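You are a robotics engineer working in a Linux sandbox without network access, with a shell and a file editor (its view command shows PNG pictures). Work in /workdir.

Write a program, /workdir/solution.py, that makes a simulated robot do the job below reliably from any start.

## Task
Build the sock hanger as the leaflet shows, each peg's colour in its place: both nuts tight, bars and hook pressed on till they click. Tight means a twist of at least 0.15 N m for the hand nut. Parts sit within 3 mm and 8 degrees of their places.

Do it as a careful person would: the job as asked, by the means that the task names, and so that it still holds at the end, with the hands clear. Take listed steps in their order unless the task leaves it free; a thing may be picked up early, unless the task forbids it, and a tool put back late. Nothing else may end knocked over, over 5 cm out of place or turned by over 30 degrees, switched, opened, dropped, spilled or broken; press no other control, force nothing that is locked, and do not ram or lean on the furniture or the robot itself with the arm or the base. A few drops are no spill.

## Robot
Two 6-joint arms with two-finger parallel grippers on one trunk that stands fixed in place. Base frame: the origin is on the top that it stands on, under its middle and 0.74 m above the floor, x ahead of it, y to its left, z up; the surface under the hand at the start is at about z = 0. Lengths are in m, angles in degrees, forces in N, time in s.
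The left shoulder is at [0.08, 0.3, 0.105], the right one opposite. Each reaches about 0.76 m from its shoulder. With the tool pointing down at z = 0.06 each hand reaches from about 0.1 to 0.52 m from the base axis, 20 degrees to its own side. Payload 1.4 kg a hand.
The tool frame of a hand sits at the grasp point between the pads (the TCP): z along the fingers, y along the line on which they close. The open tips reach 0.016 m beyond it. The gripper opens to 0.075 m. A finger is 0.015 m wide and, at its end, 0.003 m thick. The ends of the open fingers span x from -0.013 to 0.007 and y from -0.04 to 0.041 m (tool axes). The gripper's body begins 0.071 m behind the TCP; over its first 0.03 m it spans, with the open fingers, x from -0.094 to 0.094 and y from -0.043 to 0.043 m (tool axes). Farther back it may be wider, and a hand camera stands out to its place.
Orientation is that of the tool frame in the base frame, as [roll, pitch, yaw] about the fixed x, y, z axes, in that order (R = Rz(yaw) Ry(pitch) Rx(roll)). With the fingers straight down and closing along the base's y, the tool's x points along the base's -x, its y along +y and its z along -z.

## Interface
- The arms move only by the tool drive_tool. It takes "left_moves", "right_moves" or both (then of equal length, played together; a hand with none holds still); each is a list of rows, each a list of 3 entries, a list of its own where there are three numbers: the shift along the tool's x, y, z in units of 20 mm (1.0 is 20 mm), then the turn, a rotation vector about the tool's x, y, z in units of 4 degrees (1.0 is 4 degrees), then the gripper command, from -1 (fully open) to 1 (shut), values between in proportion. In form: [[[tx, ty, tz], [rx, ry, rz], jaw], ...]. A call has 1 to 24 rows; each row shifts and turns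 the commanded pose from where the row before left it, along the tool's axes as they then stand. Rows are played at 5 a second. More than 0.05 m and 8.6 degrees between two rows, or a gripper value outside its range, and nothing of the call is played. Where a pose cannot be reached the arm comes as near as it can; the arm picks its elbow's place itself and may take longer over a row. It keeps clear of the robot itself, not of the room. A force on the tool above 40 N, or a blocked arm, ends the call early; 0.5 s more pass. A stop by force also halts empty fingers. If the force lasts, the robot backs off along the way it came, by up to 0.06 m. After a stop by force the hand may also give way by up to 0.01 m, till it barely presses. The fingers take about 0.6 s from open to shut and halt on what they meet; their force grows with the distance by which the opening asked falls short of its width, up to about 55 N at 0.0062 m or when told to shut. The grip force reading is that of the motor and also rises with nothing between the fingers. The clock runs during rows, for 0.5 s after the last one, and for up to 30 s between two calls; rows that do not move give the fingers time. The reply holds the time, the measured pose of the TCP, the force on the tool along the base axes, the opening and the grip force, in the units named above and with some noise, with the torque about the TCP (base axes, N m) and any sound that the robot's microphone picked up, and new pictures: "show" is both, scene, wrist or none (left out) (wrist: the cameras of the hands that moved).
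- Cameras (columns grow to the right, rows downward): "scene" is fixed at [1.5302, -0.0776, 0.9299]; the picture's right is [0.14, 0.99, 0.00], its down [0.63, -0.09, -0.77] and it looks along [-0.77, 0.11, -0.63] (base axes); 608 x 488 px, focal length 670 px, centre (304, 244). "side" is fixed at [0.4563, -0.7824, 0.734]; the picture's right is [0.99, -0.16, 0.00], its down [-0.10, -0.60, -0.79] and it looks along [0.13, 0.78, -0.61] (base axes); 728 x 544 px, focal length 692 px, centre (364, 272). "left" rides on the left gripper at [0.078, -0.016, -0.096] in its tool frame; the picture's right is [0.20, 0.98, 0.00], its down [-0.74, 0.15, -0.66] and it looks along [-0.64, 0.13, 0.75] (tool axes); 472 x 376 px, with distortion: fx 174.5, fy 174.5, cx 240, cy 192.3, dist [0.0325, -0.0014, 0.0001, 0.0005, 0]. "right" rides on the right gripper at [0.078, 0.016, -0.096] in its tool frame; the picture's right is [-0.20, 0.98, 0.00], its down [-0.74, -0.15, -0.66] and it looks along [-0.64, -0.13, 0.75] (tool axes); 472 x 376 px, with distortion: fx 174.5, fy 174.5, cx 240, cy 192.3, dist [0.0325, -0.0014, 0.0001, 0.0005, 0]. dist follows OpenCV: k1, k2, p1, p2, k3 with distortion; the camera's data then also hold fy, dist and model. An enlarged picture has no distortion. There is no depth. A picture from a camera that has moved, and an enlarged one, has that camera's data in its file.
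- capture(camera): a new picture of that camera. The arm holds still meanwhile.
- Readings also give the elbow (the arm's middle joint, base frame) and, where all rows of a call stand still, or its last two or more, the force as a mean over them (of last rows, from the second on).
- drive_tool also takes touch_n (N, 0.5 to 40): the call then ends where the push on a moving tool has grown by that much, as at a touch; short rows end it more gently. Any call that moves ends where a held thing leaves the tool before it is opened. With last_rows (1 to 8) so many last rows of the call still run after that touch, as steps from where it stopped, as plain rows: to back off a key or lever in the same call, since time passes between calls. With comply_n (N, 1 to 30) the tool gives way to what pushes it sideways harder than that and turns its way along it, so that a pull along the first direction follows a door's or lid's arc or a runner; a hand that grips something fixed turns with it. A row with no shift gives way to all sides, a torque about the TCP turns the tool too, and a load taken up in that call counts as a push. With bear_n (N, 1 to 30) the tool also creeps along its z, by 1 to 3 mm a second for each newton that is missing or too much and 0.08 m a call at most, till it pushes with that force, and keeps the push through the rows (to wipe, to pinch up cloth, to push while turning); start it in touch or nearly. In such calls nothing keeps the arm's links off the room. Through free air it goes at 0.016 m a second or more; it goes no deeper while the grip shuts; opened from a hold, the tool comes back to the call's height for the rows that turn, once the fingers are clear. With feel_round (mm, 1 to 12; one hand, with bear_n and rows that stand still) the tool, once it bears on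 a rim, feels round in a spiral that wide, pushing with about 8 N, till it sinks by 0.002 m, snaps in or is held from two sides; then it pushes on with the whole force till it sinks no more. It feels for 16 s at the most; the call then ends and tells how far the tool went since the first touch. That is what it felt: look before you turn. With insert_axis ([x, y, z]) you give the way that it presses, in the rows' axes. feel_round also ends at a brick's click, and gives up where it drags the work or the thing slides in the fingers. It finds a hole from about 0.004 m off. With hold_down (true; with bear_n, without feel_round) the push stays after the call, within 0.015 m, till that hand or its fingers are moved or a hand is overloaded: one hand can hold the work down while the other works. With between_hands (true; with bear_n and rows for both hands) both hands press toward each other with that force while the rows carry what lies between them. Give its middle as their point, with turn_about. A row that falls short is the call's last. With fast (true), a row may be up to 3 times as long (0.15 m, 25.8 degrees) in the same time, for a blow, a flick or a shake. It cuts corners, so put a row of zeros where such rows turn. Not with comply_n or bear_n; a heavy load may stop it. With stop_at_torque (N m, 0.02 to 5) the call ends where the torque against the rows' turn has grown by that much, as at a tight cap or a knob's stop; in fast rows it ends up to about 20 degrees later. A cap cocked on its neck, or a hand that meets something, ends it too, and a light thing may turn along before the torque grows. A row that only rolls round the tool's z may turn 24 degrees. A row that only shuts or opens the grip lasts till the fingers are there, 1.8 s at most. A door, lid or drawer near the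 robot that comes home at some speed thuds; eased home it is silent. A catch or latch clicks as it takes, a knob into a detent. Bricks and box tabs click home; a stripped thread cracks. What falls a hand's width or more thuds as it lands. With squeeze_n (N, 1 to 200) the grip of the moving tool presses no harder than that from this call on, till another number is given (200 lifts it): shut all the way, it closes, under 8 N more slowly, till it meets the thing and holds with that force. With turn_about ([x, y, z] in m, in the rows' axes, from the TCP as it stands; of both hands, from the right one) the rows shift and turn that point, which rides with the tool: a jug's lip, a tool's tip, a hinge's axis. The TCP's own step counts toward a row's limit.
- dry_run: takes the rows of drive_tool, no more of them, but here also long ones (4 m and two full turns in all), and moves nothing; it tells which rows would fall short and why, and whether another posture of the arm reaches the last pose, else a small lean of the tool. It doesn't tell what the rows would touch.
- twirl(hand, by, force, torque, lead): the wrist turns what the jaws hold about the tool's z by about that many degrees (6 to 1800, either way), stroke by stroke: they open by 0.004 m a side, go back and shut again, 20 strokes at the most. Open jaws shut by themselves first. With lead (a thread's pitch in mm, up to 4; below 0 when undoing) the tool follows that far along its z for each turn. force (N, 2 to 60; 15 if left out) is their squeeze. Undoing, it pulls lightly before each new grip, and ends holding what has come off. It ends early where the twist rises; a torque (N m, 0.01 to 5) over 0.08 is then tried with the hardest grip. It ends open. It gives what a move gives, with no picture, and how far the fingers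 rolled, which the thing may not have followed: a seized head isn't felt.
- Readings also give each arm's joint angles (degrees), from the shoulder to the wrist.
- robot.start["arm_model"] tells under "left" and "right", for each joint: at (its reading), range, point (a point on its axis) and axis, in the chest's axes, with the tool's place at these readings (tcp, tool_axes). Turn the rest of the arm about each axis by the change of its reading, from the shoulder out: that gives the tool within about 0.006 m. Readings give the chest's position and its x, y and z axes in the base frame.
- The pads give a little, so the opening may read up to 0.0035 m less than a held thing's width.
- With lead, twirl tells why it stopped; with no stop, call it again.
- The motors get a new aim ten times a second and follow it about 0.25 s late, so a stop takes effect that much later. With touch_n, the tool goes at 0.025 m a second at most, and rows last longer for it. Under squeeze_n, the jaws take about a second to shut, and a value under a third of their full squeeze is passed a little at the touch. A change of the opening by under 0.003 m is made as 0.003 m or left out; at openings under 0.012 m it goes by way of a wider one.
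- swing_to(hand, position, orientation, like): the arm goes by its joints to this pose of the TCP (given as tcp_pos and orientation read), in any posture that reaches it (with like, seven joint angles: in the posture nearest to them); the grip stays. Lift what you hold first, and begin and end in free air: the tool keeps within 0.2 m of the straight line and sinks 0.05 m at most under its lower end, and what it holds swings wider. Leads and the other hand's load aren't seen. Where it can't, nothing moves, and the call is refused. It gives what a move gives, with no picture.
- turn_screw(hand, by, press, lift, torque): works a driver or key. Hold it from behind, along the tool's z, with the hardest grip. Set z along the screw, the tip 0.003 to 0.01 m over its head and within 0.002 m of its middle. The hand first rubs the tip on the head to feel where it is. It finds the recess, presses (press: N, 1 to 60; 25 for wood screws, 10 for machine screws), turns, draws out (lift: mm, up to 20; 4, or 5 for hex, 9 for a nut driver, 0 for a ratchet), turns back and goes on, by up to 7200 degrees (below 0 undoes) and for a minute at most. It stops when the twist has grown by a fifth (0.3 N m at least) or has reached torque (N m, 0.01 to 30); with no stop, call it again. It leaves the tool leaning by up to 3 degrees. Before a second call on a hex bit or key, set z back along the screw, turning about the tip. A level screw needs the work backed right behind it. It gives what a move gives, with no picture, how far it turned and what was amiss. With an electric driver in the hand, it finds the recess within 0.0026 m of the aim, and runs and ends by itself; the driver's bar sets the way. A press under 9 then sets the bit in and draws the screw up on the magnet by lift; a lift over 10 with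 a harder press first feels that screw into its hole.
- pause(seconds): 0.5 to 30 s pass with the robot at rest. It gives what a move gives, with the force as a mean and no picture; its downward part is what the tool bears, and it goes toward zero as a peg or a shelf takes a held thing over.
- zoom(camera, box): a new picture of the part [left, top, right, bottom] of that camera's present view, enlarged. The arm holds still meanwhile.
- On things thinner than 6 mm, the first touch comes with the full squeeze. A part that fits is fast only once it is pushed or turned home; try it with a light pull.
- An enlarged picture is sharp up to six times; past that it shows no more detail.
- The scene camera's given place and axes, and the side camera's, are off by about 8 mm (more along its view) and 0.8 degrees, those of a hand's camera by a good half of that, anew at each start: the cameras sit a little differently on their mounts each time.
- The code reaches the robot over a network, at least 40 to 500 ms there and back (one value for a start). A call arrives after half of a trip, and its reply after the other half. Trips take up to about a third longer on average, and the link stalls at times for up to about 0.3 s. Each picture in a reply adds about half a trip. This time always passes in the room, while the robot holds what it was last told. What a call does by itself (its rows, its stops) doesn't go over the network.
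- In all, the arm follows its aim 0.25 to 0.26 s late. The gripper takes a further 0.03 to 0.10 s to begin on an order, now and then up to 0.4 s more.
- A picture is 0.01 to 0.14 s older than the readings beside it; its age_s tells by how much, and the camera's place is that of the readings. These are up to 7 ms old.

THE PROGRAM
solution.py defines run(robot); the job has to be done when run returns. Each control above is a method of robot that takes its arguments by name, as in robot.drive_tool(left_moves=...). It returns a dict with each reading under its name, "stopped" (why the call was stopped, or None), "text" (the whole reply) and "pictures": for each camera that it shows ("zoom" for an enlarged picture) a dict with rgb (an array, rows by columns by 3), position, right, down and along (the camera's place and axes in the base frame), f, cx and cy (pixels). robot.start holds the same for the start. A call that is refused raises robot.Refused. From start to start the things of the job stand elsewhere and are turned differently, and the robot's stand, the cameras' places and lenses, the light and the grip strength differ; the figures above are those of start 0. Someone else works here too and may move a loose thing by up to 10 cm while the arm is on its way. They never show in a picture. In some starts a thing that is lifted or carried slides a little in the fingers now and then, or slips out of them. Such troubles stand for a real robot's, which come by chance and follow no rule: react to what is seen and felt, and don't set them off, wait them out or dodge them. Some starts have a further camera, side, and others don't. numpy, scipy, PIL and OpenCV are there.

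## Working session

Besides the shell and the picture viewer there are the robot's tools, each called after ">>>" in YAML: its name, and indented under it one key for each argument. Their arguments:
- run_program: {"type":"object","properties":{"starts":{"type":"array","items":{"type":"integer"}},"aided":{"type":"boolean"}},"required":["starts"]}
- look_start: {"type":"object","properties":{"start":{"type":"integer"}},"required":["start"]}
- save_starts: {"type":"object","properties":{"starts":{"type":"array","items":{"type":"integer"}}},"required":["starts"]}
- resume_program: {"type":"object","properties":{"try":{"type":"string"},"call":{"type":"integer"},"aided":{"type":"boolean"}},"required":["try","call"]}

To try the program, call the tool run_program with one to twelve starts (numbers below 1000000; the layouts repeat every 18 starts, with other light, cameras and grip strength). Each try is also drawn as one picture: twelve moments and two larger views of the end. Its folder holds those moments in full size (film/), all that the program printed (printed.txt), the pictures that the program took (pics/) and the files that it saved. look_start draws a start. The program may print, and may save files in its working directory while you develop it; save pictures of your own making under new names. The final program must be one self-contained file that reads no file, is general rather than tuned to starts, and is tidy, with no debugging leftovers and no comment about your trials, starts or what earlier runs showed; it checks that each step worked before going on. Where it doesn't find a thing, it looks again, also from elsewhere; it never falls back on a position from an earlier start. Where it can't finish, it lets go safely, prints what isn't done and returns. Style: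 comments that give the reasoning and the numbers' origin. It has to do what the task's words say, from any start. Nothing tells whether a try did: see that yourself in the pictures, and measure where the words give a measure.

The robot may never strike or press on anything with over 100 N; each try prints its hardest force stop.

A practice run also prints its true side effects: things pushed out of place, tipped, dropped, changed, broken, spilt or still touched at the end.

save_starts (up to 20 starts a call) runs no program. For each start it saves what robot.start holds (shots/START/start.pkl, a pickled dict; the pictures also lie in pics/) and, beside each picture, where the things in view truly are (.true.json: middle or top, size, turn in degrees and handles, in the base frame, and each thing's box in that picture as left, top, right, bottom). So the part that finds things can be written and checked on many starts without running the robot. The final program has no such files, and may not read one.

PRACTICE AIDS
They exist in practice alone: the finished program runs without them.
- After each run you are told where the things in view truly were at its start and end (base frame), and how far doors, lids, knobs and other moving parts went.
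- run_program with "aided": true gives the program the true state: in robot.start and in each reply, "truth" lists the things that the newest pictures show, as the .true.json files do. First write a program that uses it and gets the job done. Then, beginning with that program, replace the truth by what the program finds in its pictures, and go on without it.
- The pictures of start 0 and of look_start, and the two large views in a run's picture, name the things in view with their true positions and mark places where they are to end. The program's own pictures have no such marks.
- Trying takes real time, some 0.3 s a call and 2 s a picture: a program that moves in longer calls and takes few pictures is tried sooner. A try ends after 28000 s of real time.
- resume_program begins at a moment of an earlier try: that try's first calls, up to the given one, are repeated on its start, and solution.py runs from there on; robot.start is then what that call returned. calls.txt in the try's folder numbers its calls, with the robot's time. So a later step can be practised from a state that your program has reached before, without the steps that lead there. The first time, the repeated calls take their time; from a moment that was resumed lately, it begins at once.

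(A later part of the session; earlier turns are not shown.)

```bash
cd /workdir && cat src/40* src/50* 
```

```text
# ---------------------------------------------------------------- kinematics

# Link lengths (m), worked out from the joint axes in arm_model.
SHOULDER, UPPER_ARM, FOREARM, WRIST = 0.02, 0.264, 0.25224, 0.0739
FOREARM_BEND = 13.76 * DEG
TCP_FROM_WRIST = np.array([0.044, 0.0, 0.1664])


def turns(axis, angles):
    """Rotation matrices about x, y or z (0, 1, 2) for an array of angles."""
    out = np.zeros(np.shape(angles) + (3, 3))
    i, j = (axis + 1) % 3, (axis + 2) % 3
    out[..., axis, axis] = 1
    out[..., i, i] = out[..., j, j] = np.cos(angles)
    out[..., j, i], out[..., i, j] = np.sin(angles), -np.sin(angles)
    return out


def poses(rot, pos):
    rot, pos = np.asarray(rot), np.asarray(pos, float)
    out = np.zeros(np.broadcast_shapes(rot.shape[:-2], pos.shape[:-1]) + (4, 4))
    out[..., :3, :3], out[..., :3, 3], out[..., 3, 3] = rot, pos, 1
    return out


def pointing(heading, tilt, roll=0.0):
    """Tool axes for fingers that lean out of the vertical by `tilt`, toward `heading`."""
    return turns(2, heading) @ turns(1, np.pi - np.asarray(tilt)) @ turns(2, roll)


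class Kinematics:
    """Joint vectors hold the six real joints (radians): swing, shoulder, elbow, wrist pitch,
    wrist yaw and roll, signed alike for both arms. All methods take batches."""

    REAL = [0, 1, 3, 4, 5, 6]
    ZERO = np.array([0, 0, 0, 0, 90, 0])

    def __init__(self, model, chest):
        mirror = np.sign(model['axis'][0][2])
        self.signs = np.array([mirror, 1, 1, 1, mirror, mirror])
        self.base = np.add(chest, [*model['point'][0][:2], model['point'][1][2]]).round(3)
        self.low, self.high = np.sort([self.from_reading(side) for side in np.transpose(model['range'])], 0)

    def from_reading(self, angles):
        return (np.asarray(angles, float)[self.REAL] - self.ZERO) * self.signs * DEG

    def to_reading(self, q):
        return np.insert(q / DEG * self.signs + self.ZERO, 2, 0.0).tolist()

    def chain(self, q):
        """The tool's pose, a point on each joint's axis, and each axis."""
        q = np.moveaxis(np.asarray(q, float), -1, 0)
        swing = turns(2, q[0])
        links = [swing @ turns(1, a) for a in (q[1], q[1] + q[2] - FOREARM_BEND, q[1] + q[2] + q[3])]
        points = [self.base + 0 * swing[..., 0], self.base + SHOULDER * swing[..., 0]]
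        for link, length in zip(links, (UPPER_ARM, FOREARM, WRIST)):
            points.append(points[-1] + length * link[..., 2])
        rot = links[2] @ turns(0, q[4]) @ turns(2, q[5])
        axes = [swing[..., 2]] + 3 * [swing[..., 1]] + [links[2][..., 0], rot[..., 2]]
        return poses(rot, points[-1] + rot @ TCP_FROM_WRIST), np.stack(points + points[-1:], -2), np.stack(axes, -2)

    def tool(self, q):
        return self.chain(q)[0]

    def jacobian(self, q, point=None):
        """Shift of a point on the tool (the TCP if left out) and turn, per radian of each joint."""
        T, points, axes = self.chain(q)
        return np.r_[np.cross(axes, (T[:3, 3] if point is None else point) - points).T, axes.T]

    def joints(self, T):
        """The elbow-up posture for a tool pose; NaN where the arm is too short."""
        rot = T[..., :3, :3]
        wrist = T[..., :3, 3] - rot @ TCP_FROM_WRIST - self.base
        swing = np.arctan2(wrist[..., 1], wrist[..., 0])
        rot = turns(2, -swing) @ rot
        pitch = np.arctan2(rot[..., 0, 2], rot[..., 2, 2]) % (2 * math.pi)
        yaw, roll = -np.arcsin(np.clip(rot[..., 1, 2], -1, 1)), np.arctan2(rot[..., 1, 0], rot[..., 1, 1])
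        out = np.hypot(wrist[..., 0], wrist[..., 1]) - SHOULDER - WRIST * np.sin(pitch)
        up = wrist[..., 2] - WRIST * np.cos(pitch)
        cosine = (out ** 2 + up ** 2 - UPPER_ARM ** 2 - FOREARM ** 2) / (2 * UPPER_ARM * FOREARM)
        bend = np.arccos(np.where(np.abs(cosine) < 1, cosine, np.nan))
        shoulder = np.arctan2(out, up) - np.arctan2(FOREARM * np.sin(bend), UPPER_ARM + FOREARM * np.cos(bend))
        elbow = bend + FOREARM_BEND
        return np.stack([swing, shoulder, elbow, pitch - shoulder - elbow, yaw, roll], -1)

    def margin(self, q):
        """How far the nearest joint is from its stop, a straight elbow counted as one (radians)."""
        room = np.minimum(np.minimum(q - self.low, self.high - q).min(-1), q[..., 2] - FOREARM_BEND - 12 * DEG)
        return np.nan_to_num(room, nan=-1.0)


# ---------------------------------------------------------------- the things and the hand

# All sizes are in mm, measured on enlarged pictures. In the frames of the tray (the mat with
# its wooden holders) and of the spine, x runs along the spine, from the racks to the rails.
SPINE_TOP, MAT_TOP, RACK_TOP, RAIL_TOP = 88, 8, 76, 20
TENONS, STUD, SPINE_EYE, BAR_EYE, BEAM = (80, 135), 38, 170.1, 81.8, 14
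TENON_HEIGHT, STUD_HEIGHT, PLATE, COLUMN_TOP, POST_TOP = 10, 24, 7, 46, 59
PEG_LENGTH, PEG_HEAD, NUT_HEIGHT = 58, 15, 22
RACK_ROWS, RACK_PITCH = (-228, -272), 46
COLOURS = ('blue', 'yellow', 'red')  # the pegs go by these names


def eye(x, y, z, wall, paint):
    return [box(x, (y[0], y[0] + wall), z, paint, 0.7), box(x, (y[1] - wall, y[1]), z, paint, 0.7),
            box((x[0], x[0] + wall), y, z, paint, 0.7), box((x[1] - wall, x[1]), y, z, paint, 0.7)]


def hole(x, z, radius):
    return rod((x, 0, z - 0.1), (x, 0, z + 0.02), radius, 'hole', lines='outline')


def tray_shape():
    solids = [box(about(0, 740), about(0, 255), (-3, MAT_TOP), 'mat', 3.5),
              box(about(0, 860), (-330, 190), (-5, 0), 'table', lines='none')]
    for side in (-1, 1):
        block = about(side * 107.5, 16.2)
        solids += [box(block, about(0, 40.2), (MAT_TOP, SPINE_TOP - BEAM), 'wood', 0.5),
                   box(block, (10.35, 20.1), (71, 84), 'wood', 0.5), box(block, (-20.1, -10.35), (71, 84), 'wood', 0.5),
                   box((211.7, 358), about(side * 45, 10.6), (MAT_TOP, RAIL_TOP), 'wood', 0.5)]
        solids += [box(about(x, 20), (side * 118, side * 109.8), (MAT_TOP, 74), 'wood', 0.5) for x in RACK_ROWS]
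    return Shape(solids + [box(about(x, 20.2), about(0, 236), (68, RACK_TOP), 'wood', 0.5) for x in RACK_ROWS])


def spine_shape():
    solids = [box(about(0, 323), about(0, 20.6), (-BEAM, 0), 'white', 1.9)]
    for side in (-1, 1):
        solids += eye(about(side * SPINE_EYE, 19.4), about(0, 25.4), (-BEAM, 0), 3.7, 'white')
        x = side * STUD
        solids += [rod((x, 0, 0), (x, 0, 22.2), 2.9, 'brass'), rod((x, 0, 22.2), (x, 0, STUD_HEIGHT), 2.9, 'brass', 2)]
        for x in side * np.array(TENONS):
            solids += [box(about(x, 8), about(0, 8), (-1, 8), 'white', lines='outline'),
                       taper(about(x, 8), about(0, 8), 8, about(x, 6.3), about(0, 6.3), TENON_HEIGHT, 'white')]
    return Shape(solids)


def bar_shape():
    solids = [box(about(0, 12.9), about(0, 140), (0, BEAM), 'teal', 1.6),
              box(about(0, 17), about(0, 16.3), (0, BEAM), 'teal', 0.7)]
    for side in (-1, 1):
        solids += eye(about(0, 19.7), about(side * BAR_EYE, 25.7), (0, BEAM), 4, 'teal')
    return Shape(solids)


def peg_shape(paint):
    widths = [(17.3, 0), (17.3, 16.7), (11.4, 34.8), (13.15, 42.2), (7.65, PEG_LENGTH)]
    return Shape([box(about(0, 13.7), about(0, 23.6), (0, PEG_HEAD), paint, 1.8)] +
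                 [taper(about(0, 10.3), about(0, w0), -z0, about(0, 10.3), about(0, w1), -z1, paint)
                  for (w0, z0), (w1, z1) in zip(widths, widths[1:])])


def nut_shape():
    return Shape([rod((0, 0, 0), (0, 0, 7), 7.1, 'steel'), rod((0, 0, 7), (0, 0, 21), 11, 'orange', sides=24),
                  rod((0, 0, 21), (0, 0, NUT_HEIGHT), 11, 'orange', 10.2, sides=24), hole(0, NUT_HEIGHT, 3)])


def post_shape():
    return Shape([box(about(0, 100), about(0, 22.2), (0, PLATE), 'grey', 0.5),
                  rod((0, 0, PLATE), (0, 0, COLUMN_TOP), 7.5, 'grey'), rod((0, 0, COLUMN_TOP), (0, 0, 57.5), 5, 'grey'),
                  rod((0, 0, 57.5), (0, 0, POST_TOP), 5, 'grey', 4.1), hole(-STUD, PLATE, 3.4), hole(STUD, PLATE, 3.4)])


def hook_shape():
    bend = [(19.2 * math.cos(a), 0, 58.4 + 19.2 * math.sin(a)) for a in np.linspace(239.5, -21, 11) * DEG]
    wire = [(0, 0, 20.5), (0, 0, 33.2)] + bend
    return Shape([rod((0, 0, 0), (0, 0, 20.5), 11, 'white')] +
                 [rod(a, b, 4, 'white', sides=12, lines='outline') for a, b in zip(wire, wire[1:])])


# The leaflet's frame lies under the middle of its front edge, with y to the reader.
LEAFLET_WIDTH, LEAFLET_SLOPE, LEAFLET_DEPTH, BOARD = 423, 301, 191, 3
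LEAFLET_BOARD = pose(rot_x(30 * DEG), (0, 0, 4 * MM))


def leaflet_shape():
    board = box(about(0, LEAFLET_WIDTH), (-BOARD, 0), (0, LEAFLET_SLOPE), 'paper')
    return Shape([Solid(*np.split(apply(LEAFLET_BOARD, board.corners), 2), 'paper', lines='outline'),
                  box(about(0, 420), (-LEAFLET_DEPTH, -3), (0, 4), 'paper', lines='outline'),
                  *(taper(about(x, 3), (-182, -4), 4, about(x, 3), about(-117, 3), 196, 'paper', 'none') for x in (-130, 130))])


SHAPES = {'tray': tray_shape(), 'spine': spine_shape(), 'bar': bar_shape(), 'nut': nut_shape(),
          'post': post_shape(), 'hook': hook_shape(), 'leaflet': leaflet_shape(),
          **{paint: peg_shape(paint) for paint in COLOURS}}
SKINS = {name: shape.skin(0.03 if name == 'leaflet' else 0.008) for name, shape in SHAPES.items() if name != 'tray'}

# Sections of a finger along the tool's z: z, both ends in x, inner and outer face from the pad.
FINGER = [(13, -5.2, 6, 0.1, 2.1), (11, -7.3, 6.4, 0.2, 2.4), (-3, -19.8, 6.4, 0.4, 4.6),
          (-17, -32.5, 6.6, 1.2, 7.7), (-31, -44.5, 6.5, 2, 13.9), (-45, -61.6, 7, 3.3, 19.6),
          (-58, -95, 5, 4, 28), (-69, -95, 5, 4, 28)]
TIP, FULL_OPENING = 16, 75 * MM  # the tips touch things a little beyond where they are seen to end


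def finger_shape(side):
    rings = [np.array(oblong((x0, x1), (side * y0, side * y1), z)) * MM for z, x0, x1, y0, y1 in FINGER]
    return Shape([Solid(a, b, 'black', lines='outline' if b[0, 2] > -50 * MM else 'none')
                  for a, b in zip(rings, rings[1:])])


def palm_shape(mount):
    """The gripper's body, and the camera on its stalk: a 20 mm cube just behind the lens."""
    cube = box(about(0, 21), about(0, 21), about(-15.5, 21), 'black').corners
    return Shape([box((-95, 7), about(0, 90), (-88, -67), 'black', lines='none'),
                  rod((-44, 0, -88), (-44, 0, -195), 28.2, 'black', lines='outline'),
                  rod((-20, 0, -116), apply(mount, cube.mean(0)) / MM, 6, 'black', sides=4, lines='none'),
                  Solid(*np.split(apply(mount, cube), 2), 'black', lines='none')])


FINGER_SHAPES = {side: finger_shape(side) for side in (-1, 1)}
FINGER_SKINS = {side: np.r_[FINGER_SHAPES[side].skin(11 * MM),
                            np.array([(x, side * y, TIP) for x in (-5, 6) for y in (0, 3)]) * MM] for side in (-1, 1)}

# The arm's three links and its foot as round bars, and the post between the arms.
LINK_RADIUS = 0.046
LINK_SHAPES = [Shape([rod((0, 0, -30), (0, 0, length / MM + 30), LINK_RADIUS / MM, 'white', sides=8, lines='none')])
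               for length in (UPPER_ARM, FOREARM, WRIST)]
FOOT_SHAPE = Shape([rod((0, 0, -105), (0, 0, 0), 42, 'black', sides=8, lines='none'),
                    box(about(0, 76), about(0, 204), (-105, -35), 'clear', lines='none')])
TRUNK_SHAPE = Shape([rod((0, 0, z0), (0, 0, z1), r0, 'black', r1, sides=12, lines='none')
                     for z0, z1, r0, r1 in ((0, 50, 51, 51), (50, 115, 46, 27), (115, 900, 22, 22))])
```

```bash
cd /workdir && cat src/60* src/70*
```

```text
# ---------------------------------------------------------------- the arms

class Trouble(Exception):
    """A step did not work out."""


class Camera:
    def __init__(self, name, picture, frame):
        self.name, self.frame = name, frame
        self.f, self.centre = picture['f'], np.array([picture['cx'], picture['cy']])
        self.size = np.array(np.shape(picture['rgb'])[1::-1])

    def box_round(self, points):
        """The part of the picture that holds these points, in the picture's own shape."""
        local = apply(inv(self.frame.world()), points)
        pixels = np.clip(self.centre + self.f * local[:, :2] / np.maximum(local[:, 2:], 0.01), 0, self.size)
        half = self.size / 2 * np.clip(np.max(np.ptp(pixels, axis=0) / self.size), 1 / 6, 1)
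        middle = np.clip((pixels.min(0) + pixels.max(0)) / 2, half, self.size - half)
        return [int(round(v)) for v in (*(middle - half), *(middle + half))]


class Arm:
    """Joint vectors come in three kinds: as aimed (`aim`), as read (`q`), and as they truly are.
    Friction parts the first two; offsets, sag and play part the last two."""

    STIFFNESS = np.array([80, 80, 80, 10, 10, 10])  # N m a radian, from pressing on the mat
    MASSES = np.array([1.3, 0.85, 0.8, 0.8])  # kg, rough: the three links and the hand
    BAND = np.array([0.23, 0.85, 0.45, 0.48, 0.38, 0.3]) * DEG  # how far a joint trails its aim
    SCATTER = np.array([0.1, 0.13, 0.4, 0.38, 0.1, 0.1]) * DEG  # how much that differs from move to move
    BASE, OFFSET, SAG, SLACK, PLAY = (slice(i, i + 6) for i in range(0, 30, 6))
    SLACK_SIZE = np.array([0.135, 0.01, 0.01, 0.01, 0.06, 0.05]) * DEG  # weight takes it up in the middle joints
    PLAY_SIZE = np.array([0.1, 0.15, 0.2, 0.3, 0.25, 0.25]) * DEG

    def __init__(self, robot, side):
        start, self.robot, self.side = robot.start, robot, side
        self.kin = Kinematics(start['arm_model'][side], start['chest position'])
        self.errors, self.slack = np.zeros(30), np.zeros(6)
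        self.errors[self.SLACK] = self.SLACK_SIZE
        self.errors[self.SAG] = np.array([0, 0.1, 0.15, 0.6, 0.6, 0.6]) * DEG
        self.cov = np.diag(np.r_[np.array([8, 8, 3]) * MM, np.array([0.3, 0.3, 1]) * DEG,
                                 np.array([0.5, 1, 1, 1.8, 1.8, 1.8]) * DEG,
                                 np.array([0.01, 0.1, 0.15, 0.8, 0.8, 0.8]) * DEG, 0.5 * self.SLACK_SIZE, self.PLAY_SIZE] ** 2)
        self.lag = np.c_[np.zeros(6), self.BAND]
        self.lag_cov = np.array([np.diag([0.3 * band, 0.25 * band]) ** 2 for band in self.BAND])

        self.hand = Frame(self.tool_reading(start), name=side)
        self.told_mount = inv(self.hand.T) @ camera_pose(start['pictures'][side])
        self.camera = Camera(side, start['pictures'][side], Frame(self.told_mount.copy(), spread(5, 0.5), self.hand))
        self.palm = Frame(np.eye(4), None, self.hand, palm_shape(self.told_mount), 'palm')
        self.palm_skin = self.palm.shape.skin(16 * MM)
        self.fingers = [Frame(np.eye(4), None, self.hand, FINGER_SHAPES[s], 'finger') for s in (-1, 1)]
        self.links = [Frame(np.eye(4), shape=shape, name='link') for shape in LINK_SHAPES]
        self.foot = Frame(shift(*self.kin.base), shape=FOOT_SHAPE, name='foot')
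        self.q = self.kin.joints(self.hand.T)
        self.aim, self.jaw, self.load = None, -1.0, None
        self.bear()
        self.read(start)

    def bodies(self):
        return [self.palm] + self.fingers + self.links

    # --- where the hand truly is

    def bear(self, force=(0, 0, 0), point=(0, 0, 0)):
        """From now on the joints are aimed so as to stand a force (base axes) at a point of the tool."""
        self.outer = np.array(force, float), np.array(point, float)

    def outer_torques(self, q):
        force, point = self.outer
        return force @ self.kin.jacobian(q, apply(self.kin.tool(q), point))[:3]

    def torques(self, q):
        T, points, axes = self.kin.chain(q)
        centres = np.r_[(points[1:4] + points[2:5]) / 2, [apply(T, (-0.035, 0, -0.1))]]
        weights = np.einsum('jk,jmk->jm', axes, np.cross(centres - points[:, None], -9.81 * UP)) * self.MASSES
        return np.sum(weights * (np.arange(4) >= np.array([0, 0, 1, 2, 3, 3])[:, None]), 1) + self.outer_torques(q)

    def bend(self, q, way=0):
        """True joints less read ones. In its gear's slack a joint lags the way that it last went."""
        return (self.errors[self.OFFSET] + self.errors[self.PLAY] + self.errors[self.SAG] * self.torques(q)
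                - self.errors[self.SLACK] * np.where(way, way, self.slack))

    def base(self):
        return step_pose(shift(*self.kin.base), self.errors[self.BASE]) @ shift(*-self.kin.base)

    def joints(self, tools=None):
        """True joints for true tool poses (the present one if left out)."""
        return self.kin.joints(inv(self.base()) @ (self.hand.T if tools is None else tools))

    def reading_for(self, true, way=0):
        return true - self.bend(true - self.bend(self.q), way)

    def error_rates(self):
        """How the hand moves, along its own axes, with each of the errors."""
        true = self.q + self.bend(self.q)
        T, J = self.kin.tool(true), self.kin.jacobian(true)
        base = np.eye(6)
        base[:3, 3:] = np.cross(np.eye(3), T[:3, 3] - self.kin.base).T
        return np.kron(np.eye(2), T[:3, :3].T) @ np.c_[base, J, J * self.torques(self.q), -J * self.slack, J]

    def set_joints(self, q):
        # The play in the joints is drawn anew over some 20 degrees of motion, and a little at any move.
        kept = 0.97 * math.exp(-np.abs(q - self.q).max() / (20 * DEG)) if np.abs(q - self.q).max() > 0.1 * DEG else 1
        scale = np.ones(30)
        scale[self.PLAY] = kept
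        self.errors, self.cov = self.errors * scale, self.cov * np.outer(scale, scale)
        self.cov[self.PLAY, self.PLAY] += np.diag(self.PLAY_SIZE ** 2) * (1 - kept ** 2)
        self.slack = np.clip(self.slack + (q - self.q) / self.SLACK_SIZE, -1, 1)
        self.q = q
        self.place()

    def place(self):
        T, points, axes = self.kin.chain(self.q + self.bend(self.q))
        H = self.error_rates()
        self.hand.T, self.hand.cov = self.base() @ T, H @ self.cov @ H.T + spread(0.05, 0.02)
        for link, a, b in zip(self.links, points[1:], points[2:]):
            link.T = self.base() @ pose(np.c_[np.cross(axes[1], unit(b - a)), axes[1], unit(b - a)], a)

    def learn_place(self, before, cov):
        """Takes a fitted pose of the hand (it was thought at `before`) into the errors."""
        gain = self.cov @ self.error_rates().T @ np.linalg.inv(self.hand.cov)
        fitted = self.hand.T
        self.cov = self.cov - gain @ (self.hand.cov - cov) @ gain.T
        self.errors = self.errors + gain @ pose_step(before, fitted)
        self.place()
        self.errors[self.PLAY] += np.nan_to_num(self.joints(fitted) - self.joints())
        self.place()

    def tool_reading(self, reply):
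        angles = Rotation.from_euler('xyz', reply[self.side + '_orientation'], degrees=True)
        return pose(angles.as_matrix(), reply[self.side + '_tcp_pos'])

    def read(self, reply):
        # The tool's pose is told ten times finer than the joint angles are.
        q = self.kin.joints(self.tool_reading(reply))
        told = self.kin.from_reading(reply[self.side + '_joint angles'])
        self.set_joints(q if np.all(np.abs(q - told) < 0.5 * DEG) else told)
        self.width, self.force = reply[self.side + '_grip_width'], np.array(reply[self.side + '_wrist_force'])
        self.torque = np.array(reply[self.side + '_wrist_torque'])
        for finger, side in zip(self.fingers, (-1, 1)):
            finger.T = shift(y=side * self.width / 2)

    # --- the arm as an obstacle

    def skin(self, opening):
        return np.concatenate([self.palm_skin] + [FINGER_SKINS[s] + (0, s * opening / 2, 0) for s in (-1, 1)])

    def layout(self, joints):
        """Tool poses, and points along the links, for a batch of true joints."""
        tools, points, _ = self.kin.chain(joints)
        parts = np.linspace(0, 1, 6)[:, None, None, None]
        along = points[:, 1:4] + parts * (points[:, 2:5] - points[:, 1:4])
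        return self.base() @ tools, apply(self.base(), np.moveaxis(along, 0, 1).reshape(len(tools), -1, 3))

    # --- moving

    def aim_for(self, q, way=0):
        """The aim that brings the readings to q, for joints that come moving this way (-1, 0 or 1)."""
        return q + self.lag[:, 0] + way * self.lag[:, 1] - self.outer_torques(q) / self.STIFFNESS

    def learn_lag(self, before, way):
        """Each joint that was sent one way shows how far it trails: bias + way * band."""
        drift = min(1.0, 0.003 + np.abs(self.q - before).max() / (60 * DEG))
        for j in range(6):
            cov = self.lag_cov[j] = self.lag_cov[j] + drift * np.diag([0.2, 0.1]) ** 2 * self.BAND[j] ** 2
            if way[j] and self.aim is not None:
                h = np.array([1, way[j]])
                gain = cov @ h / (h @ cov @ h + self.SCATTER[j] ** 2)
                miss = self.aim[j] - self.aim_for(self.q, way)[j]
                self.lag[j] += gain * np.clip(miss, -3 * self.SCATTER[j], 3 * self.SCATTER[j])
                self.lag_cov[j] = cov - np.outer(gain, h @ cov)
        self.lag = np.clip(self.lag, np.outer(self.BAND, (-2, 0.4)), np.outer(self.BAND, (2, 2.2)))

    def swing(self, aim):
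        """Sets the joints' aim outright, whatever it was before."""
        T = self.kin.tool(aim)
        try:
            reply = self.robot.swing_to(hand=self.side, position=T[:3, 3].tolist(), like=self.kin.to_reading(aim),
                                        orientation=Rotation.from_matrix(T[:3, :3]).as_euler('xyz', degrees=True).tolist())
        except self.robot.Refused as refusal:
            raise Trouble(f'the {self.side} arm would not move ({refusal})')
        self.aim = aim
        return self.took(reply)

    def took(self, reply):
        self.read(reply)
        if reply['stopped'] or any(key.startswith(self.side + ' hand out of reach') for key in reply):
            self.aim = None  # the robot has changed the aim, and doesn't tell to what
        return reply

    def nudge(self, T, free=True):
        """One step to a tool pose, each joint aimed past its mark by what friction holds back.
        A joint that is right already is aimed at its place, where friction keeps it."""
        true = self.joints(T)
        if self.kin.margin(true) < -6 * DEG:
            raise Trouble(f'out of the {self.side} arm\'s reach')
        before, step = self.q, self.reading_for(true) - self.q
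        way = np.sign(step) * (np.abs(step) > 0.3 * self.SCATTER)
        reply = self.swing(self.aim_for(self.reading_for(true, way), way))
        self.learn_lag(before, way * free)
        return reply

    def settle(self, T, within=1.5 * MM, tries=6):
        """Nudges till the TCP is this close to a pose along each axis; every step scatters a little."""
        for _ in range(tries):
            turn = np.linalg.norm(pose_step(self.hand.T, T)[3:])
            if np.all(np.abs(T[:3, 3] - self.hand.T[:3, 3]) < within) and turn < 1.5 * DEG:
                break
            self.nudge(T)

    def play(self, aims, **options):
        """Plays joint aims as rows; an aim that is the present one holds still."""
        if self.aim is None:
            self.swing(self.aim_for(self.q))
        aims = list(aims)
        while True:
            tools = self.kin.tool(np.array([self.aim] + aims))
            steps = [np.round(pose_step(a, b), 9) for a, b in zip(tools, tools[1:])]
            long = [np.linalg.norm(s[:3]) > 0.049 or np.linalg.norm(s[3:]) > 8.5 * DEG for s in steps]
            if not any(long):
                break
            i = long.index(True)
            aims.insert(i, (([self.aim] + aims)[i] + aims[i]) / 2)
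        rows = [[(s[:3] / 0.02).tolist(), (s[3:] / (4 * DEG)).tolist(), float(self.jaw)] for s in steps]
        for first in range(0, len(rows), 24):
            reply = self.robot.drive_tool(**{self.side + '_moves': rows[first:first + 24]}, **options)
            self.aim = aims[:first + 24][-1]
            self.took(reply)
            if self.aim is None:
                break
        return reply

    def follow(self, path, pace=1.0, free=True, **options):
        """Goes along a dense path of true joints, easing in and out."""
        tools = self.kin.tool(path)
        steps = np.array([pose_step(a, b) for a, b in zip(tools, tools[1:])])
        cost = np.maximum(np.linalg.norm(steps[:, :3], axis=1) / 0.038, np.linalg.norm(steps[:, 3:], axis=1) / (6.5 * DEG))
        done = np.r_[0, np.cumsum(np.maximum(cost, np.abs(np.diff(path, axis=0)).max(1) / (9 * DEG)) + 1e-9)] / pace
        count = 2
        while True:
            speed = np.minimum(1, np.minimum(0.45 * np.arange(1, count + 1), 0.3 * np.arange(count, 0, -1)))
            if speed.sum() >= done[-1]:
                break
            count += 1
        marks = np.cumsum(speed) / speed.sum() * done[-1]
        before, way, aims = self.q, np.zeros(6), []
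        stuck = before
        for true in np.transpose([np.interp(marks, done, column) for column in path.T]):
            want = self.reading_for(true)
            way = np.where(np.abs(want - stuck) > 0.15 * DEG, np.sign(want - stuck), way)
            stuck = np.where(np.abs(want - stuck) > 0.15 * DEG, want, stuck)
            aims.append(np.clip(self.aim_for(self.reading_for(true, way), way), self.kin.low, self.kin.high))
        reply = self.play(aims, **options)
        self.slack = np.where(way, way, self.slack)
        self.place()
        self.learn_lag(before, way * free)
        return reply

    def line(self, A, B):
        """True joints along the straight way between two tool poses."""
        step = pose_step(A, B)
        count = int(max(np.linalg.norm(step[:3]) / 0.012, np.linalg.norm(step[3:]) / (3 * DEG))) + 2
        return self.joints(np.array([step_pose(A, part * step) for part in np.linspace(0, 1, count)]))

    def slide(self, T, pace=0.6, **options):
        path = self.line(self.hand.T, T)
        if self.kin.margin(path).min() < -6 * DEG:
            raise Trouble(f'out of the {self.side} arm\'s reach')
        return self.follow(path, pace, **options)

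    def set_jaws(self, opening, squeeze=None):
        self.jaw = float(np.clip(1 - 2 * opening / FULL_OPENING, -1, 1))
        if self.aim is None:
            self.swing(self.aim_for(self.q))
        return self.play([self.aim], **({'squeeze_n': squeeze} if squeeze else {}))


# ---------------------------------------------------------------- the workplace

def cube(middle, half):
    return np.asarray(middle) + np.array(list(np.ndindex(2, 2, 2))) * 2 * np.asarray(half) - half


def spaced(path, step):
    """The same path of joints in even steps."""
    done = np.r_[0, np.cumsum(np.linalg.norm(np.diff(path, axis=0) * (1, 1, 1, 0.6, 0.6, 0.4), axis=1) + 1e-9)]
    marks = np.linspace(0, done[-1], int(done[-1] / step) + 3)
    return np.transpose([np.interp(marks, done, column) for column in path.T])


def relaxed(path, faults):
    """Bends a path, like a taut string, away from where it has faults (Gauss-Newton)."""
    for turn in range(26):
        path = spaced(path, max(5 - 0.17 * turn, 2.2 - 0.02 * turn) * DEG)
        trials = path[1:-1, None] + 0.002 * np.eye(7, 6, -1)
        miss = faults(trials.reshape(-1, 6)).reshape(len(trials), 7, -1) + 4 * MM
        if turn > 15 and miss.max() < 2.5 * MM:
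            break
        weight = (miss[:, :1] > 0) / np.sqrt(1 + np.sum(miss[:, :1] > 0, 2, keepdims=True))
        rates = (miss[:, 1:] - miss[:, :1]) / 0.002 * weight
        bend = np.diff(np.eye(len(path)), 2, axis=0)
        tension = 0.002 * np.kron(bend.T @ bend + 0.01 * np.eye(len(path)), np.eye(6))[6:-6, 6:-6]
        pull = (rates @ (miss[:, :1] * weight).transpose(0, 2, 1)).ravel() + 0.002 * (bend.T @ bend @ path)[1:-1].ravel()
        step = np.linalg.solve(block_diag(*(rates @ rates.transpose(0, 2, 1))) + tension + 0.001 * np.eye(len(pull)), pull)
        path[1:-1] -= np.clip(step, -5 * DEG, 5 * DEG).reshape(-1, 6)
    return path


class Cell:
    """All that is known of the workplace, with the means to look at it and to move in it."""

    HOME = {'left': np.array([-6, -12, 88, 66, 0, 0]) * DEG, 'right': np.array([-55, 20, 50, 60, 0, 0]) * DEG}

    def __init__(self, robot):
        self.robot, pictures = robot, robot.start['pictures']
        self.arms = [Arm(robot, side) for side in ('left', 'right')]
        self.fixed = [Camera(name, pictures[name], Frame(camera_pose(pictures[name]), spread((8, 8, 14), 0.8)))
                      for name in ('scene', 'side') if name in pictures]
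        self.stand = [Frame(np.eye(4), shape=TRUNK_SHAPE, name='trunk')] + [arm.foot for arm in self.arms]
        self.things, self.random = [], np.random.default_rng(0)

    def add(self, name, T, parent=None):
        self.things.append(Frame(T, None, parent, SHAPES[name], name))
        return self.things[-1]

    def other(self, arm):
        return self.arms[arm is self.arms[0]]

    def scene(self):
        return self.things + self.stand + [body for arm in self.arms for body in arm.bodies()]

    # --- looking

    def snap(self, camera, points=None):
        """An enlarged picture of the region that holds these points (the whole view if left out)."""
        box = [0, 0, *map(int, camera.size)] if points is None else camera.box_round(points)
        picture = self.robot.zoom(camera=camera.name, box=box)['pictures']['zoom']
        for arm in self.arms:
            if arm.camera is camera:
                q = arm.kin.joints(camera_pose(picture) @ inv(arm.told_mount))
                arm.set_joints(q if np.all(np.abs(q - arm.q) < 2 * DEG) else arm.q)
        return View(picture, camera.frame)

    def fit(self, views, free, bodies, search=True):
        """Fits the `free` frames to the views, and with them the cameras and hands concerned."""
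        eyes = [view.eye for view in views]
        arms = [arm for arm in self.arms if any(arm.hand in frame.chain() for frame in eyes + bodies)]
        fixed = [camera.frame for camera in self.fixed if camera.frame in eyes]
        before = [arm.hand.T for arm in arms]
        fit = Fit(views, bodies, self.scene(), [arm.hand for arm in arms] + fixed + free).solve(search)
        fit.keep = lambda: self.keep(fit, arms, before, fixed)
        return fit

    def keep(self, fit, arms, before, fixed):
        # Small faults in the shapes don't average out, so no fit is trusted beyond these floors.
        for arm, T in zip(arms, before):
            cov = fit.cov_of(arm.hand) + spread(0.25, 0.1)
            arm.learn_place(T, np.linalg.inv(np.linalg.inv(cov) + 0.02 * np.linalg.inv(arm.hand.cov)))
        for frame in fixed:
            frame.cov = fit.cov_of(frame) + spread((0.3, 0.3, 1), 0.02)

    def find_mount(self, arm):
        """The fingers, open and nearly shut, show where the camera truly sits on the hand."""
        for opening in (FULL_OPENING, 0.02):
            arm.set_jaws(opening)
            tips = np.concatenate([apply(finger.world(), cube((-0.02, 0, -0.012), (0.032, 0.014, 0.034))) for finger in arm.fingers])
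            fit = Fit([self.snap(arm.camera, tips)], arm.fingers, self.scene(), [arm.camera.frame]).solve()
            if fit.support()[0] < 0.4:
                fit.undo()
                return False
            arm.camera.frame.cov = fit.cov + spread(0.4, 0.1)
        return True

    # --- moving

    def gaps(self, arm, joints, opening, ignore=(), load=None, reach=0.03):
        """The gap from each point of an arm and its load to all else, for a batch of true joints."""
        tools, links = arm.layout(joints)
        skin = arm.skin(opening)
        if load is not None:
            skin = np.r_[skin, apply(load.T, SKINS[load.name])]
        points = skin @ tools[:, :3, :3].transpose(0, 2, 1) + tools[:, None, :3, 3]
        of_skin, of_links = np.minimum(points[..., 2], reach), np.full(links.shape[:2], reach + LINK_RADIUS)
        low, high = points.min(1), points.max(1)
        for body in self.scene():
            if body in ignore or body is arm.load or body in arm.bodies():
                continue
            T = body.world()
            corners = apply(T, cube(body.shape.middle, (body.shape.high - body.shape.low) / 2))
            near = np.nonzero(np.all((high > corners.min(0) - reach) & (low < corners.max(0) + reach), 1))[0]
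            if len(near):
                of_skin[near] = np.minimum(of_skin[near], body.shape.gap(apply(inv(T), points[near]), reach))
            if body is not arm.foot and corners[:, 2].max() > 0.135:
                of_links = np.minimum(of_links, body.shape.gap(apply(inv(T), links), reach + LINK_RADIUS))
        if load is not None and load.shape.radius > 0.15:
            T = tools @ load.T
            of_links = np.minimum(of_links, load.shape.gap((links - T[:, None, :3, 3]) @ T[:, :3, :3], reach + LINK_RADIUS))
        return np.c_[of_skin, of_links - LINK_RADIUS]

    def route(self, arm, goal, opening, room, lean=math.pi):
        """A path of true joints that keeps `room` from things (near its ends, what these have)
        and leans the hand by no more than `lean`."""
        start = arm.joints()
        ends = np.array([start, goal])
        had, tips = self.gaps(arm, ends, opening, load=arm.load, reach=room), arm.kin.tool(ends)
        play = min(4 * DEG, *arm.kin.margin(ends))

        def faults(joints):
            """By how much each demand is missed, in metres or, for angles, as an arc of 0.2 m."""
            tools = arm.kin.tool(joints)
            away = np.linalg.norm(tools[:, None, :3, 3] - tips[:, :3, 3], axis=2)
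            need = np.minimum(room, (had.min(1) - 4 * MM + 0.12 * away).min(1))
            leaning = np.arccos(np.clip((tools[:, :3, :3] @ tips[0, 2, :3])[:, 2], -1, 1))
            return np.c_[need[:, None] - self.gaps(arm, joints, opening, load=arm.load, reach=room + 6 * MM),
                         0.2 * (leaning - lean), 0.2 * (play - 2 * DEG - arm.kin.margin(joints))]

        # Drawing the shoulder back raises the hand from any posture.
        arches = [np.array([start, start - back, goal - back, goal]) for back in np.outer((0, 6, 12, 22), np.eye(6)[1] * DEG)]
        for k, arch in enumerate(arches + arches[::-1]):
            path = spaced(arch if k < len(arches) else relaxed(arch, faults), 1.5 * DEG)
            if all(faults(path[i::5]).max() < max(MM, (k - 3) * 0.13 * had.min()) for i in range(min(5, len(path)))):
                return path
        raise Trouble(f'no free way for the {arm.side} arm')

    def travel(self, arm, T, opening=None, pace=1.0, room=0.018, lean=math.pi):
        goal = arm.joints(T) if np.ndim(T) == 2 else T
        if arm.kin.margin(goal) < -3 * DEG:
            raise Trouble(f'out of the {arm.side} arm\'s reach')
        path = self.route(arm, goal, max(arm.width, opening or 0), room, lean)
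        if opening is not None:
            arm.jaw = 1 - 2 * opening / FULL_OPENING
        reply = arm.follow(path, pace)
        if reply['stopped']:
            raise Trouble(f'the {arm.side} arm was stopped: {reply["stopped"]}')

    def rest(self, arm):
        if np.abs(arm.joints() - self.HOME[arm.side]).max() > 3 * DEG:
            self.travel(arm, self.HOME[arm.side])
```

```bash
cd /workdir && cat src/80*
```

```text
# ---------------------------------------------------------------- taking and placing

class Hold:
    """A way to hold a part, in the part's frame: the tool's pose once the jaws are shut (T), while
    they are open (reach) and before it goes in (hover), and the part's width there."""

    def __init__(self, T, width, cost=0.0, reach=None, hover=None):
        self.T, self.width, self.cost = T, width, cost
        self.reach = T if reach is None else reach
        self.hover = shift(z=0.022) @ self.reach @ shift(z=-0.008) if hover is None else hover
        self.opening = max(width + 14 * MM, 0.02)


def fingertip(point, heading, tilt):
    """The tool's pose that has the fingers' lowest corner at this point (mm)."""
    return pose(pointing(heading * DEG, tilt * DEG), point * MM) @ shift(-6 * MM, 0, -TIP * MM)


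def grasp(point, heading, tilt):
    """Steep fingers cover more of a part when their corner lies back a little, flat ones when it lies ahead."""
    return fingertip(point + rot_z(heading * DEG)[:, 0] * 0.2 * (tilt - 45), heading, tilt)


def holds(point, width, headings, cost=0.0, askew=(0,)):
    """Holds at a point of a part. Coming a little askew adds to the reach; the jaws then turn the part."""
    return [Hold(grasp(point, h, t), width * MM, cost + 0.03 * abs(t - 35) + 0.15 * abs(a), grasp(point, h + a, t))
            for h in headings for a in askew for t in range(11, 72, 3)]


def leaflet_holds():
    """Holds on the board's top edge, with the fingers slanting along it."""
    out = []
    for tilt in range(56, 76, 3):
        for x in range(-40, 41, 10):
            T = pose(pointing(0, tilt * DEG), np.array([x, -BOARD / 2, LEAFLET_SLOPE - 12]) * MM)
            hover = shift(0, -0.003, 0.03) @ T @ pose(rot_y(-5 * DEG) @ rot_z(-12 * DEG))
            out.append(Hold(LEAFLET_BOARD @ T, BOARD * MM, 0.02 * abs(x) + 0.02 * tilt, hover=LEAFLET_BOARD @ hover))
            out[-1].opening = 0.045
    return out


def bar_holds():
    """Beside the hub, so that the fingers stay clear of the spine, or by an eye where the arm is too short for that."""
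    return [hold for side in (-1, 1) for y, width in ((26, 12.9), (37, 12.9), (48, 12.9), (85, 19.7))
            for hold in holds(np.array([0, side * y, 2]), width, [-side * 90], y / 60, (0, -3, 3, -6, 6))]


def peg_holds():
    point = np.array([0, 0, 2])
    return holds(point, 13.7, (-90, 90), askew=(0, -5, 5)) + holds(point, 23.6, (0, 180), askew=(0, -5, 5))


def round_holds(floor, width, headings=range(0, 360, 10)):
    return holds(np.array([0, 0, floor]), width, headings)


HOLDS = {'bar': bar_holds(), 'post': round_holds(22, 15), 'nut': round_holds(8, 22), 'leaflet': leaflet_holds(),
         'hook': round_holds(4, 22, [h + turn for h in (0, 180) for turn in range(-30, 31, 10)]),
         **dict.fromkeys(COLOURS, peg_holds())}


HUB_HOLDS = [Hold(grasp(np.array([0, 0, 5]), heading, tilt), 17 * MM, 0.12 * abs(tilt))
             for heading in (-90, 90) for tilt in range(-12, 66, 3)]
NUT_OPENING = 0.034
APPROACH = 15 * MM


def spine_doubt(part=None):
    """The spine has little play in its cradle, but the weight of one peg rolls it by up to 6 degrees."""
    if part is not None and part.name in COLOURS:
        return spread((0.5, 0.7, 0.7), (2.5, 0.15, 0.1))
    return spread((0.5, 0.3, 0.4), (0.4, 0.15, 0.1))


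class Push:
    """An arm that pushes what it grips straight down, at a point."""

    SINKING = 8 * MM  # the foam tray mostly gives way by this much at about 3 N, and then is firm
    WIND = 20 * DEG  # a joint that is aimed 23 degrees past its place counts as blocked

    def __init__(self, arm, point):
        self.arm, self.start, self.point = arm, shift(*point), apply(inv(arm.hand.T), point)
        self.tool, self.force, self.snapped = inv(self.start) @ arm.hand.T, 0.0, False
        arm.bear(UP, self.point)
        self.most = min(28, self.WIND / np.abs(arm.outer_torques(arm.q) / arm.STIFFNESS).max())
        arm.bear()

    def sunk(self):
        return self.start[2, 3] - apply(self.arm.hand.T, self.point)[2]

    def to(self, force, rock=(0, 0, 0)):
        arm = self.arm
        sinking = np.clip(self.sunk(), 0, 2 * self.SINKING) if self.force > 3 < force else min(force / 4, 1) * self.SINKING
        self.force = min(force, self.most)
        arm.bear(self.force * UP, self.point)
        reply = arm.nudge(shift(z=-sinking) @ self.start @ pose(rot_exp(rock)) @ self.tool, free=False)
        self.snapped |= 'snap' in reply.get('heard', '')
        say('  push', arm.side, round(self.force, 1), (apply(arm.hand.T, self.point) - self.start[:3, 3]) @ KIT[:3, :3] * 1e3, rot_log((arm.hand.T @ inv(self.tool))[:3, :3]) @ KIT[:3, :3] / DEG, arm.force, (arm.aim - arm.q) / DEG if arm.aim is not None else None)
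        if reply['stopped']:
            raise Trouble(f'the {arm.side} arm was stopped while pressing')

    def home(self):
        """The least twist on a push fit makes it bind, so the hand rocks round as the force grows."""
        for step in range(24):
            if not self.snapped:
                self.to(min(7 + 3 * step, 11 + step), rot_z(2.4 * step)[:, 0] * 2 * DEG)
        while self.force > 4:
            self.to(max(4, self.force - 8))


class Handling(Cell):
    # --- looking

    def sight(self, camera, part):
        """How many points of a part's outline a fixed camera would show, enlarged."""
        width, height = 6 * camera.size
        picture = {'rgb': np.broadcast_to(0, (height, width, 3)), 'f': 6 * camera.f, 'cx': width / 2, 'cy': height / 2}
        return Outline(View(picture, camera.frame), part, self.scene(), 6).plain.sum()

    def look(self, arm, region, free=(), witness=None, pressed=False):
        """Fits the hand and the free things to its camera's view of a region, and to the view of
        the fixed camera that shows most of the `witness`: the one lacks depth, the other detail."""
        views = [self.snap(arm.camera, region)]
        if witness is not None:
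            views.append(self.snap(max(self.fixed, key=lambda camera: self.sight(camera, witness)), region))
        steady = [] if pressed else [thing for thing in self.things if thing is not self.leaflet]
        return self.fit(views, list(free), [thing for thing in self.things if thing in steady or set(thing.chain()) & set(free)])

    # --- planning

    def strain(self, arm, tools, opening, ignore):
        """A cost for working at the first of these poses and passing the others: it grows near a
        joint's stop, near things, and as the elbow straightens, where the hand's height scatters most."""
        joints = arm.joints(np.array(tools))
        margins = arm.kin.margin(joints)
        gap = self.gaps(arm, joints, opening, ignore + self.other(arm).bodies(), reach=0.012).min() if margins.min() > 0 else 0
        if gap <= 0:
            return math.inf
        margin = min(margins[0], margins.min() + 4 * DEG)
        return (6 * DEG / margin) ** 2 + (4 * MM / gap) ** 2 + (40 * DEG / (joints[0, 2] - FOREARM_BEND)) ** 2

    def choose(self, arm, part, goals, rise, entry, choices=None, bound=math.inf):
        """The least cost, with its hold and goal, of taking a part and putting it at one of the goals.
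        It has to go straight up by `rise` at the start, and straight down by `entry` at the end."""
        best, T = (bound, None, None), part.world()
        choices = sorted(HOLDS[part.name] if choices is None else choices, key=lambda hold: hold.cost)
        reached = arm.kin.margin(arm.joints(shift(z=rise) @ T @ np.array([hold.reach for hold in choices]))) > 0
        for hold in np.array(choices)[reached]:
            if hold.cost + 1 > best[0]:
                break
            if part.shape.gap(apply(hold.T, arm.palm_skin)).min() < 2 * MM:
                continue
            here = hold.cost + self.strain(arm, [T @ hold.reach, T @ hold.hover], hold.opening, [part])
            for rank, goal in enumerate(goals if here < best[0] else ()):
                tools = [goal @ hold.T, goal @ hold.hover, shift(z=entry) @ goal @ hold.T]
                cost = here + self.strain(arm, tools, hold.opening, [part]) + 0.05 * rank
                if cost < best[0]:
                    best = (cost, hold, rank)
        return best

    # --- taking

    def attach(self, arm, part, hold):
        """The pads centre the part and square it up; along their faces it stays as it lay."""
        miss = pose_step(part.world() @ hold.reach, arm.hand.T) * (1, 0, 1, 0, 1, 0)
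        part.T, part.parent, arm.load = inv(step_pose(hold.T, miss)), arm.hand, part

    def detach(self, arm, parent=None):
        part, arm.load = arm.load, None
        part.T, part.parent = part.world() if parent is None else inv(parent.world()) @ part.world(), parent
        arm.bear()

    def carrying(self, arm, T):
        """The tool's pose that has the load at T."""
        return T @ inv(arm.load.T)

    def grip(self, arm, part, hold):
        self.travel(arm, part.world() @ hold.hover, hold.opening)
        region = cube((part.world() @ hold.T)[:3, 3], 0.06)
        loose = part if part.parent is self.tray else self.spine
        loose.cov = spread((2, 2, 0.5), (0.3, 0.3, 1.5)) if loose is part else spine_doubt()
        self.look(arm, region, [loose]).keep()
        T = part.world() @ hold.reach
        arm.slide(shift(z=5 * MM) @ T)
        self.look(arm, region).keep()
        arm.settle(T)
        say('  grip', (arm.hand.T - T)[:3, 3] @ KIT[:3, :3] * 1e3)
        arm.set_jaws(0, 200)
        if not -4.2 * MM < arm.width - hold.width < 3 * MM:
            raise Trouble(f'the jaws did not close on the {part.name}')

    def take(self, arm, part, hold, rise):
        self.grip(arm, part, hold)
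        self.attach(arm, part, hold)
        arm.slide(shift(z=rise) @ arm.hand.T)

    # --- placing

    def watch(self, arm, point, doubt=1.0, pressed=False):
        """Finds the load in the hand, and the hand against the hanger."""
        part = arm.load
        part.cov = spread(doubt, doubt)
        self.spine.cov = spine_doubt(part) + pressed * spread((0, 0, 1.4), (1, 0.25, 0))
        return self.look(arm, cube(point, 0.045), [part, self.spine], part, pressed)

    def enter(self, arm, goal, entry):
        """Lowers the load a little way into its place, which it first meets `entry` above the goal.
        Each move scatters by about as much as the parts have play, so it may take some tries.
        The arm is so soft that a miss does no harm, and a look shows by how much it missed."""
        part, spine, aside = arm.load, self.spine, np.zeros(2)
        tip = -PEG_LENGTH * MM * UP * (part.name in COLOURS)

        def over(height):
            return self.carrying(arm, spine.world() @ shift(*aside, entry + height) @ goal)

        def stands():
            return apply(inv(spine.world()) @ part.world(), tip) - apply(goal, tip) - entry * UP

        mouth = apply(spine.world() @ goal, 0.5 * entry * UP)
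        self.travel(arm, over(APPROACH))
        self.watch(arm, mouth, 2.5).keep()
        for attempt in range(20):
            arm.nudge(over(7 * MM))
            if attempt % 4 == 0 or part.name in COLOURS:
                self.watch(arm, mouth).keep()
            say('  over', stands() * 1e3, 'aside', aside * 1e3, 'roll', round(rot_log(spine.T[:3, :3])[0] / DEG, 1))
            arm.nudge(over(-6 * MM), free=False)
            read = stands()
            fit = self.watch(arm, mouth, pressed=True)
            seen, rot = stands(), pose_step(spine.world() @ goal, part.world())[3:]
            say('  peck', read * 1e3, 'seen', seen * 1e3, rot / DEG, 'base', pose_step(fit.priors[-1], spine.T) * MMD)
            fit.undo()
            if seen[2] < -1.8 * MM:
                return
            aside -= np.clip(seen[:2], -3 * MM, 3 * MM) * max(0.6 - 0.1 * attempt, 0.3)
        raise Trouble(f'the {part.name} did not go in')

    def let_go(self, arm, hold, parent):
        back = arm.hand.T @ inv(hold.T) @ hold.hover
        arm.set_jaws(hold.opening)
        self.detach(arm, parent)
        arm.slide(back)

    # --- pressing

    def press(self, pushes):
        """Pushes each part home till it snaps. Meanwhile the others bear down a little as counterweights."""
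        for force in (1.5, 4):
            for push in pushes:
                push.to(force)
        for push in pushes:
            push.home()
        for force in (1.5, 0):
            for push in pushes:
                push.to(force)
        return all(push.snapped for push in pushes)

    # --- turning

    def stroke(self, arm, stud):
        """The longest clockwise stroke round a nut, as tool poses about the foot of its stud.
        The wrist can't stand upright this far out, so the slanting hand has to swing round the stud."""
        headings = math.degrees(math.atan2(*(stud - arm.kin.base)[1::-1])) + np.arange(90, -91, -3)
        best = []
        for tilt in range(35, 61, 5):
            tools = np.array([grasp(np.array([0, 0, PLATE + 11]), heading, tilt) for heading in headings])
            joints = arm.joints(shift(*stud) @ tools)
            free = (arm.kin.margin(joints) > 5 * DEG) & (joints[:, 2] - FOREARM_BEND > 28 * DEG)
            if free.any():
                free[free] = self.gaps(arm, joints[free], NUT_OPENING, self.other(arm).bodies(), reach=0.012).min(1) > 4 * MM
            for run in np.split(np.arange(len(tools)), np.nonzero(np.diff(free))[0] + 1):
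                if free[run[0]] and len(run) > len(best) + 1:
                    best = tools[run]
        return best

    def turn(self, arm, tools, squeeze, pace, **options):
        """One stroke: grips, turns, opens and swings back. Returns how far it turned, and whether it was stopped."""
        arm.settle(tools[0], 2.5 * MM, 3)
        arm.set_jaws(0, squeeze)
        if abs(arm.width - 0.0205) > 2.5 * MM:
            arm.set_jaws(NUT_OPENING)
            raise Trouble('the jaws did not close on the nut')
        start = arm.hand.T
        arm.bear(1.2 * UP)  # else the scatter in height could lift the light hanger off its cradle
        reply = arm.follow(arm.joints(tools), pace, free=False, **options)
        turned = -yaw_of(arm.hand.T @ inv(start))
        say('  turn', squeeze, round(turned / DEG), arm.width, arm.torque, reply['stopped'], [k for k in reply if k.startswith('stop')])
        arm.bear()
        arm.set_jaws(NUT_OPENING)
        arm.follow(arm.joints(tools[:max(2, round(turned / (3 * DEG)) + 1)][::-1]), 1.25)
        return turned, reply['stopped']
```

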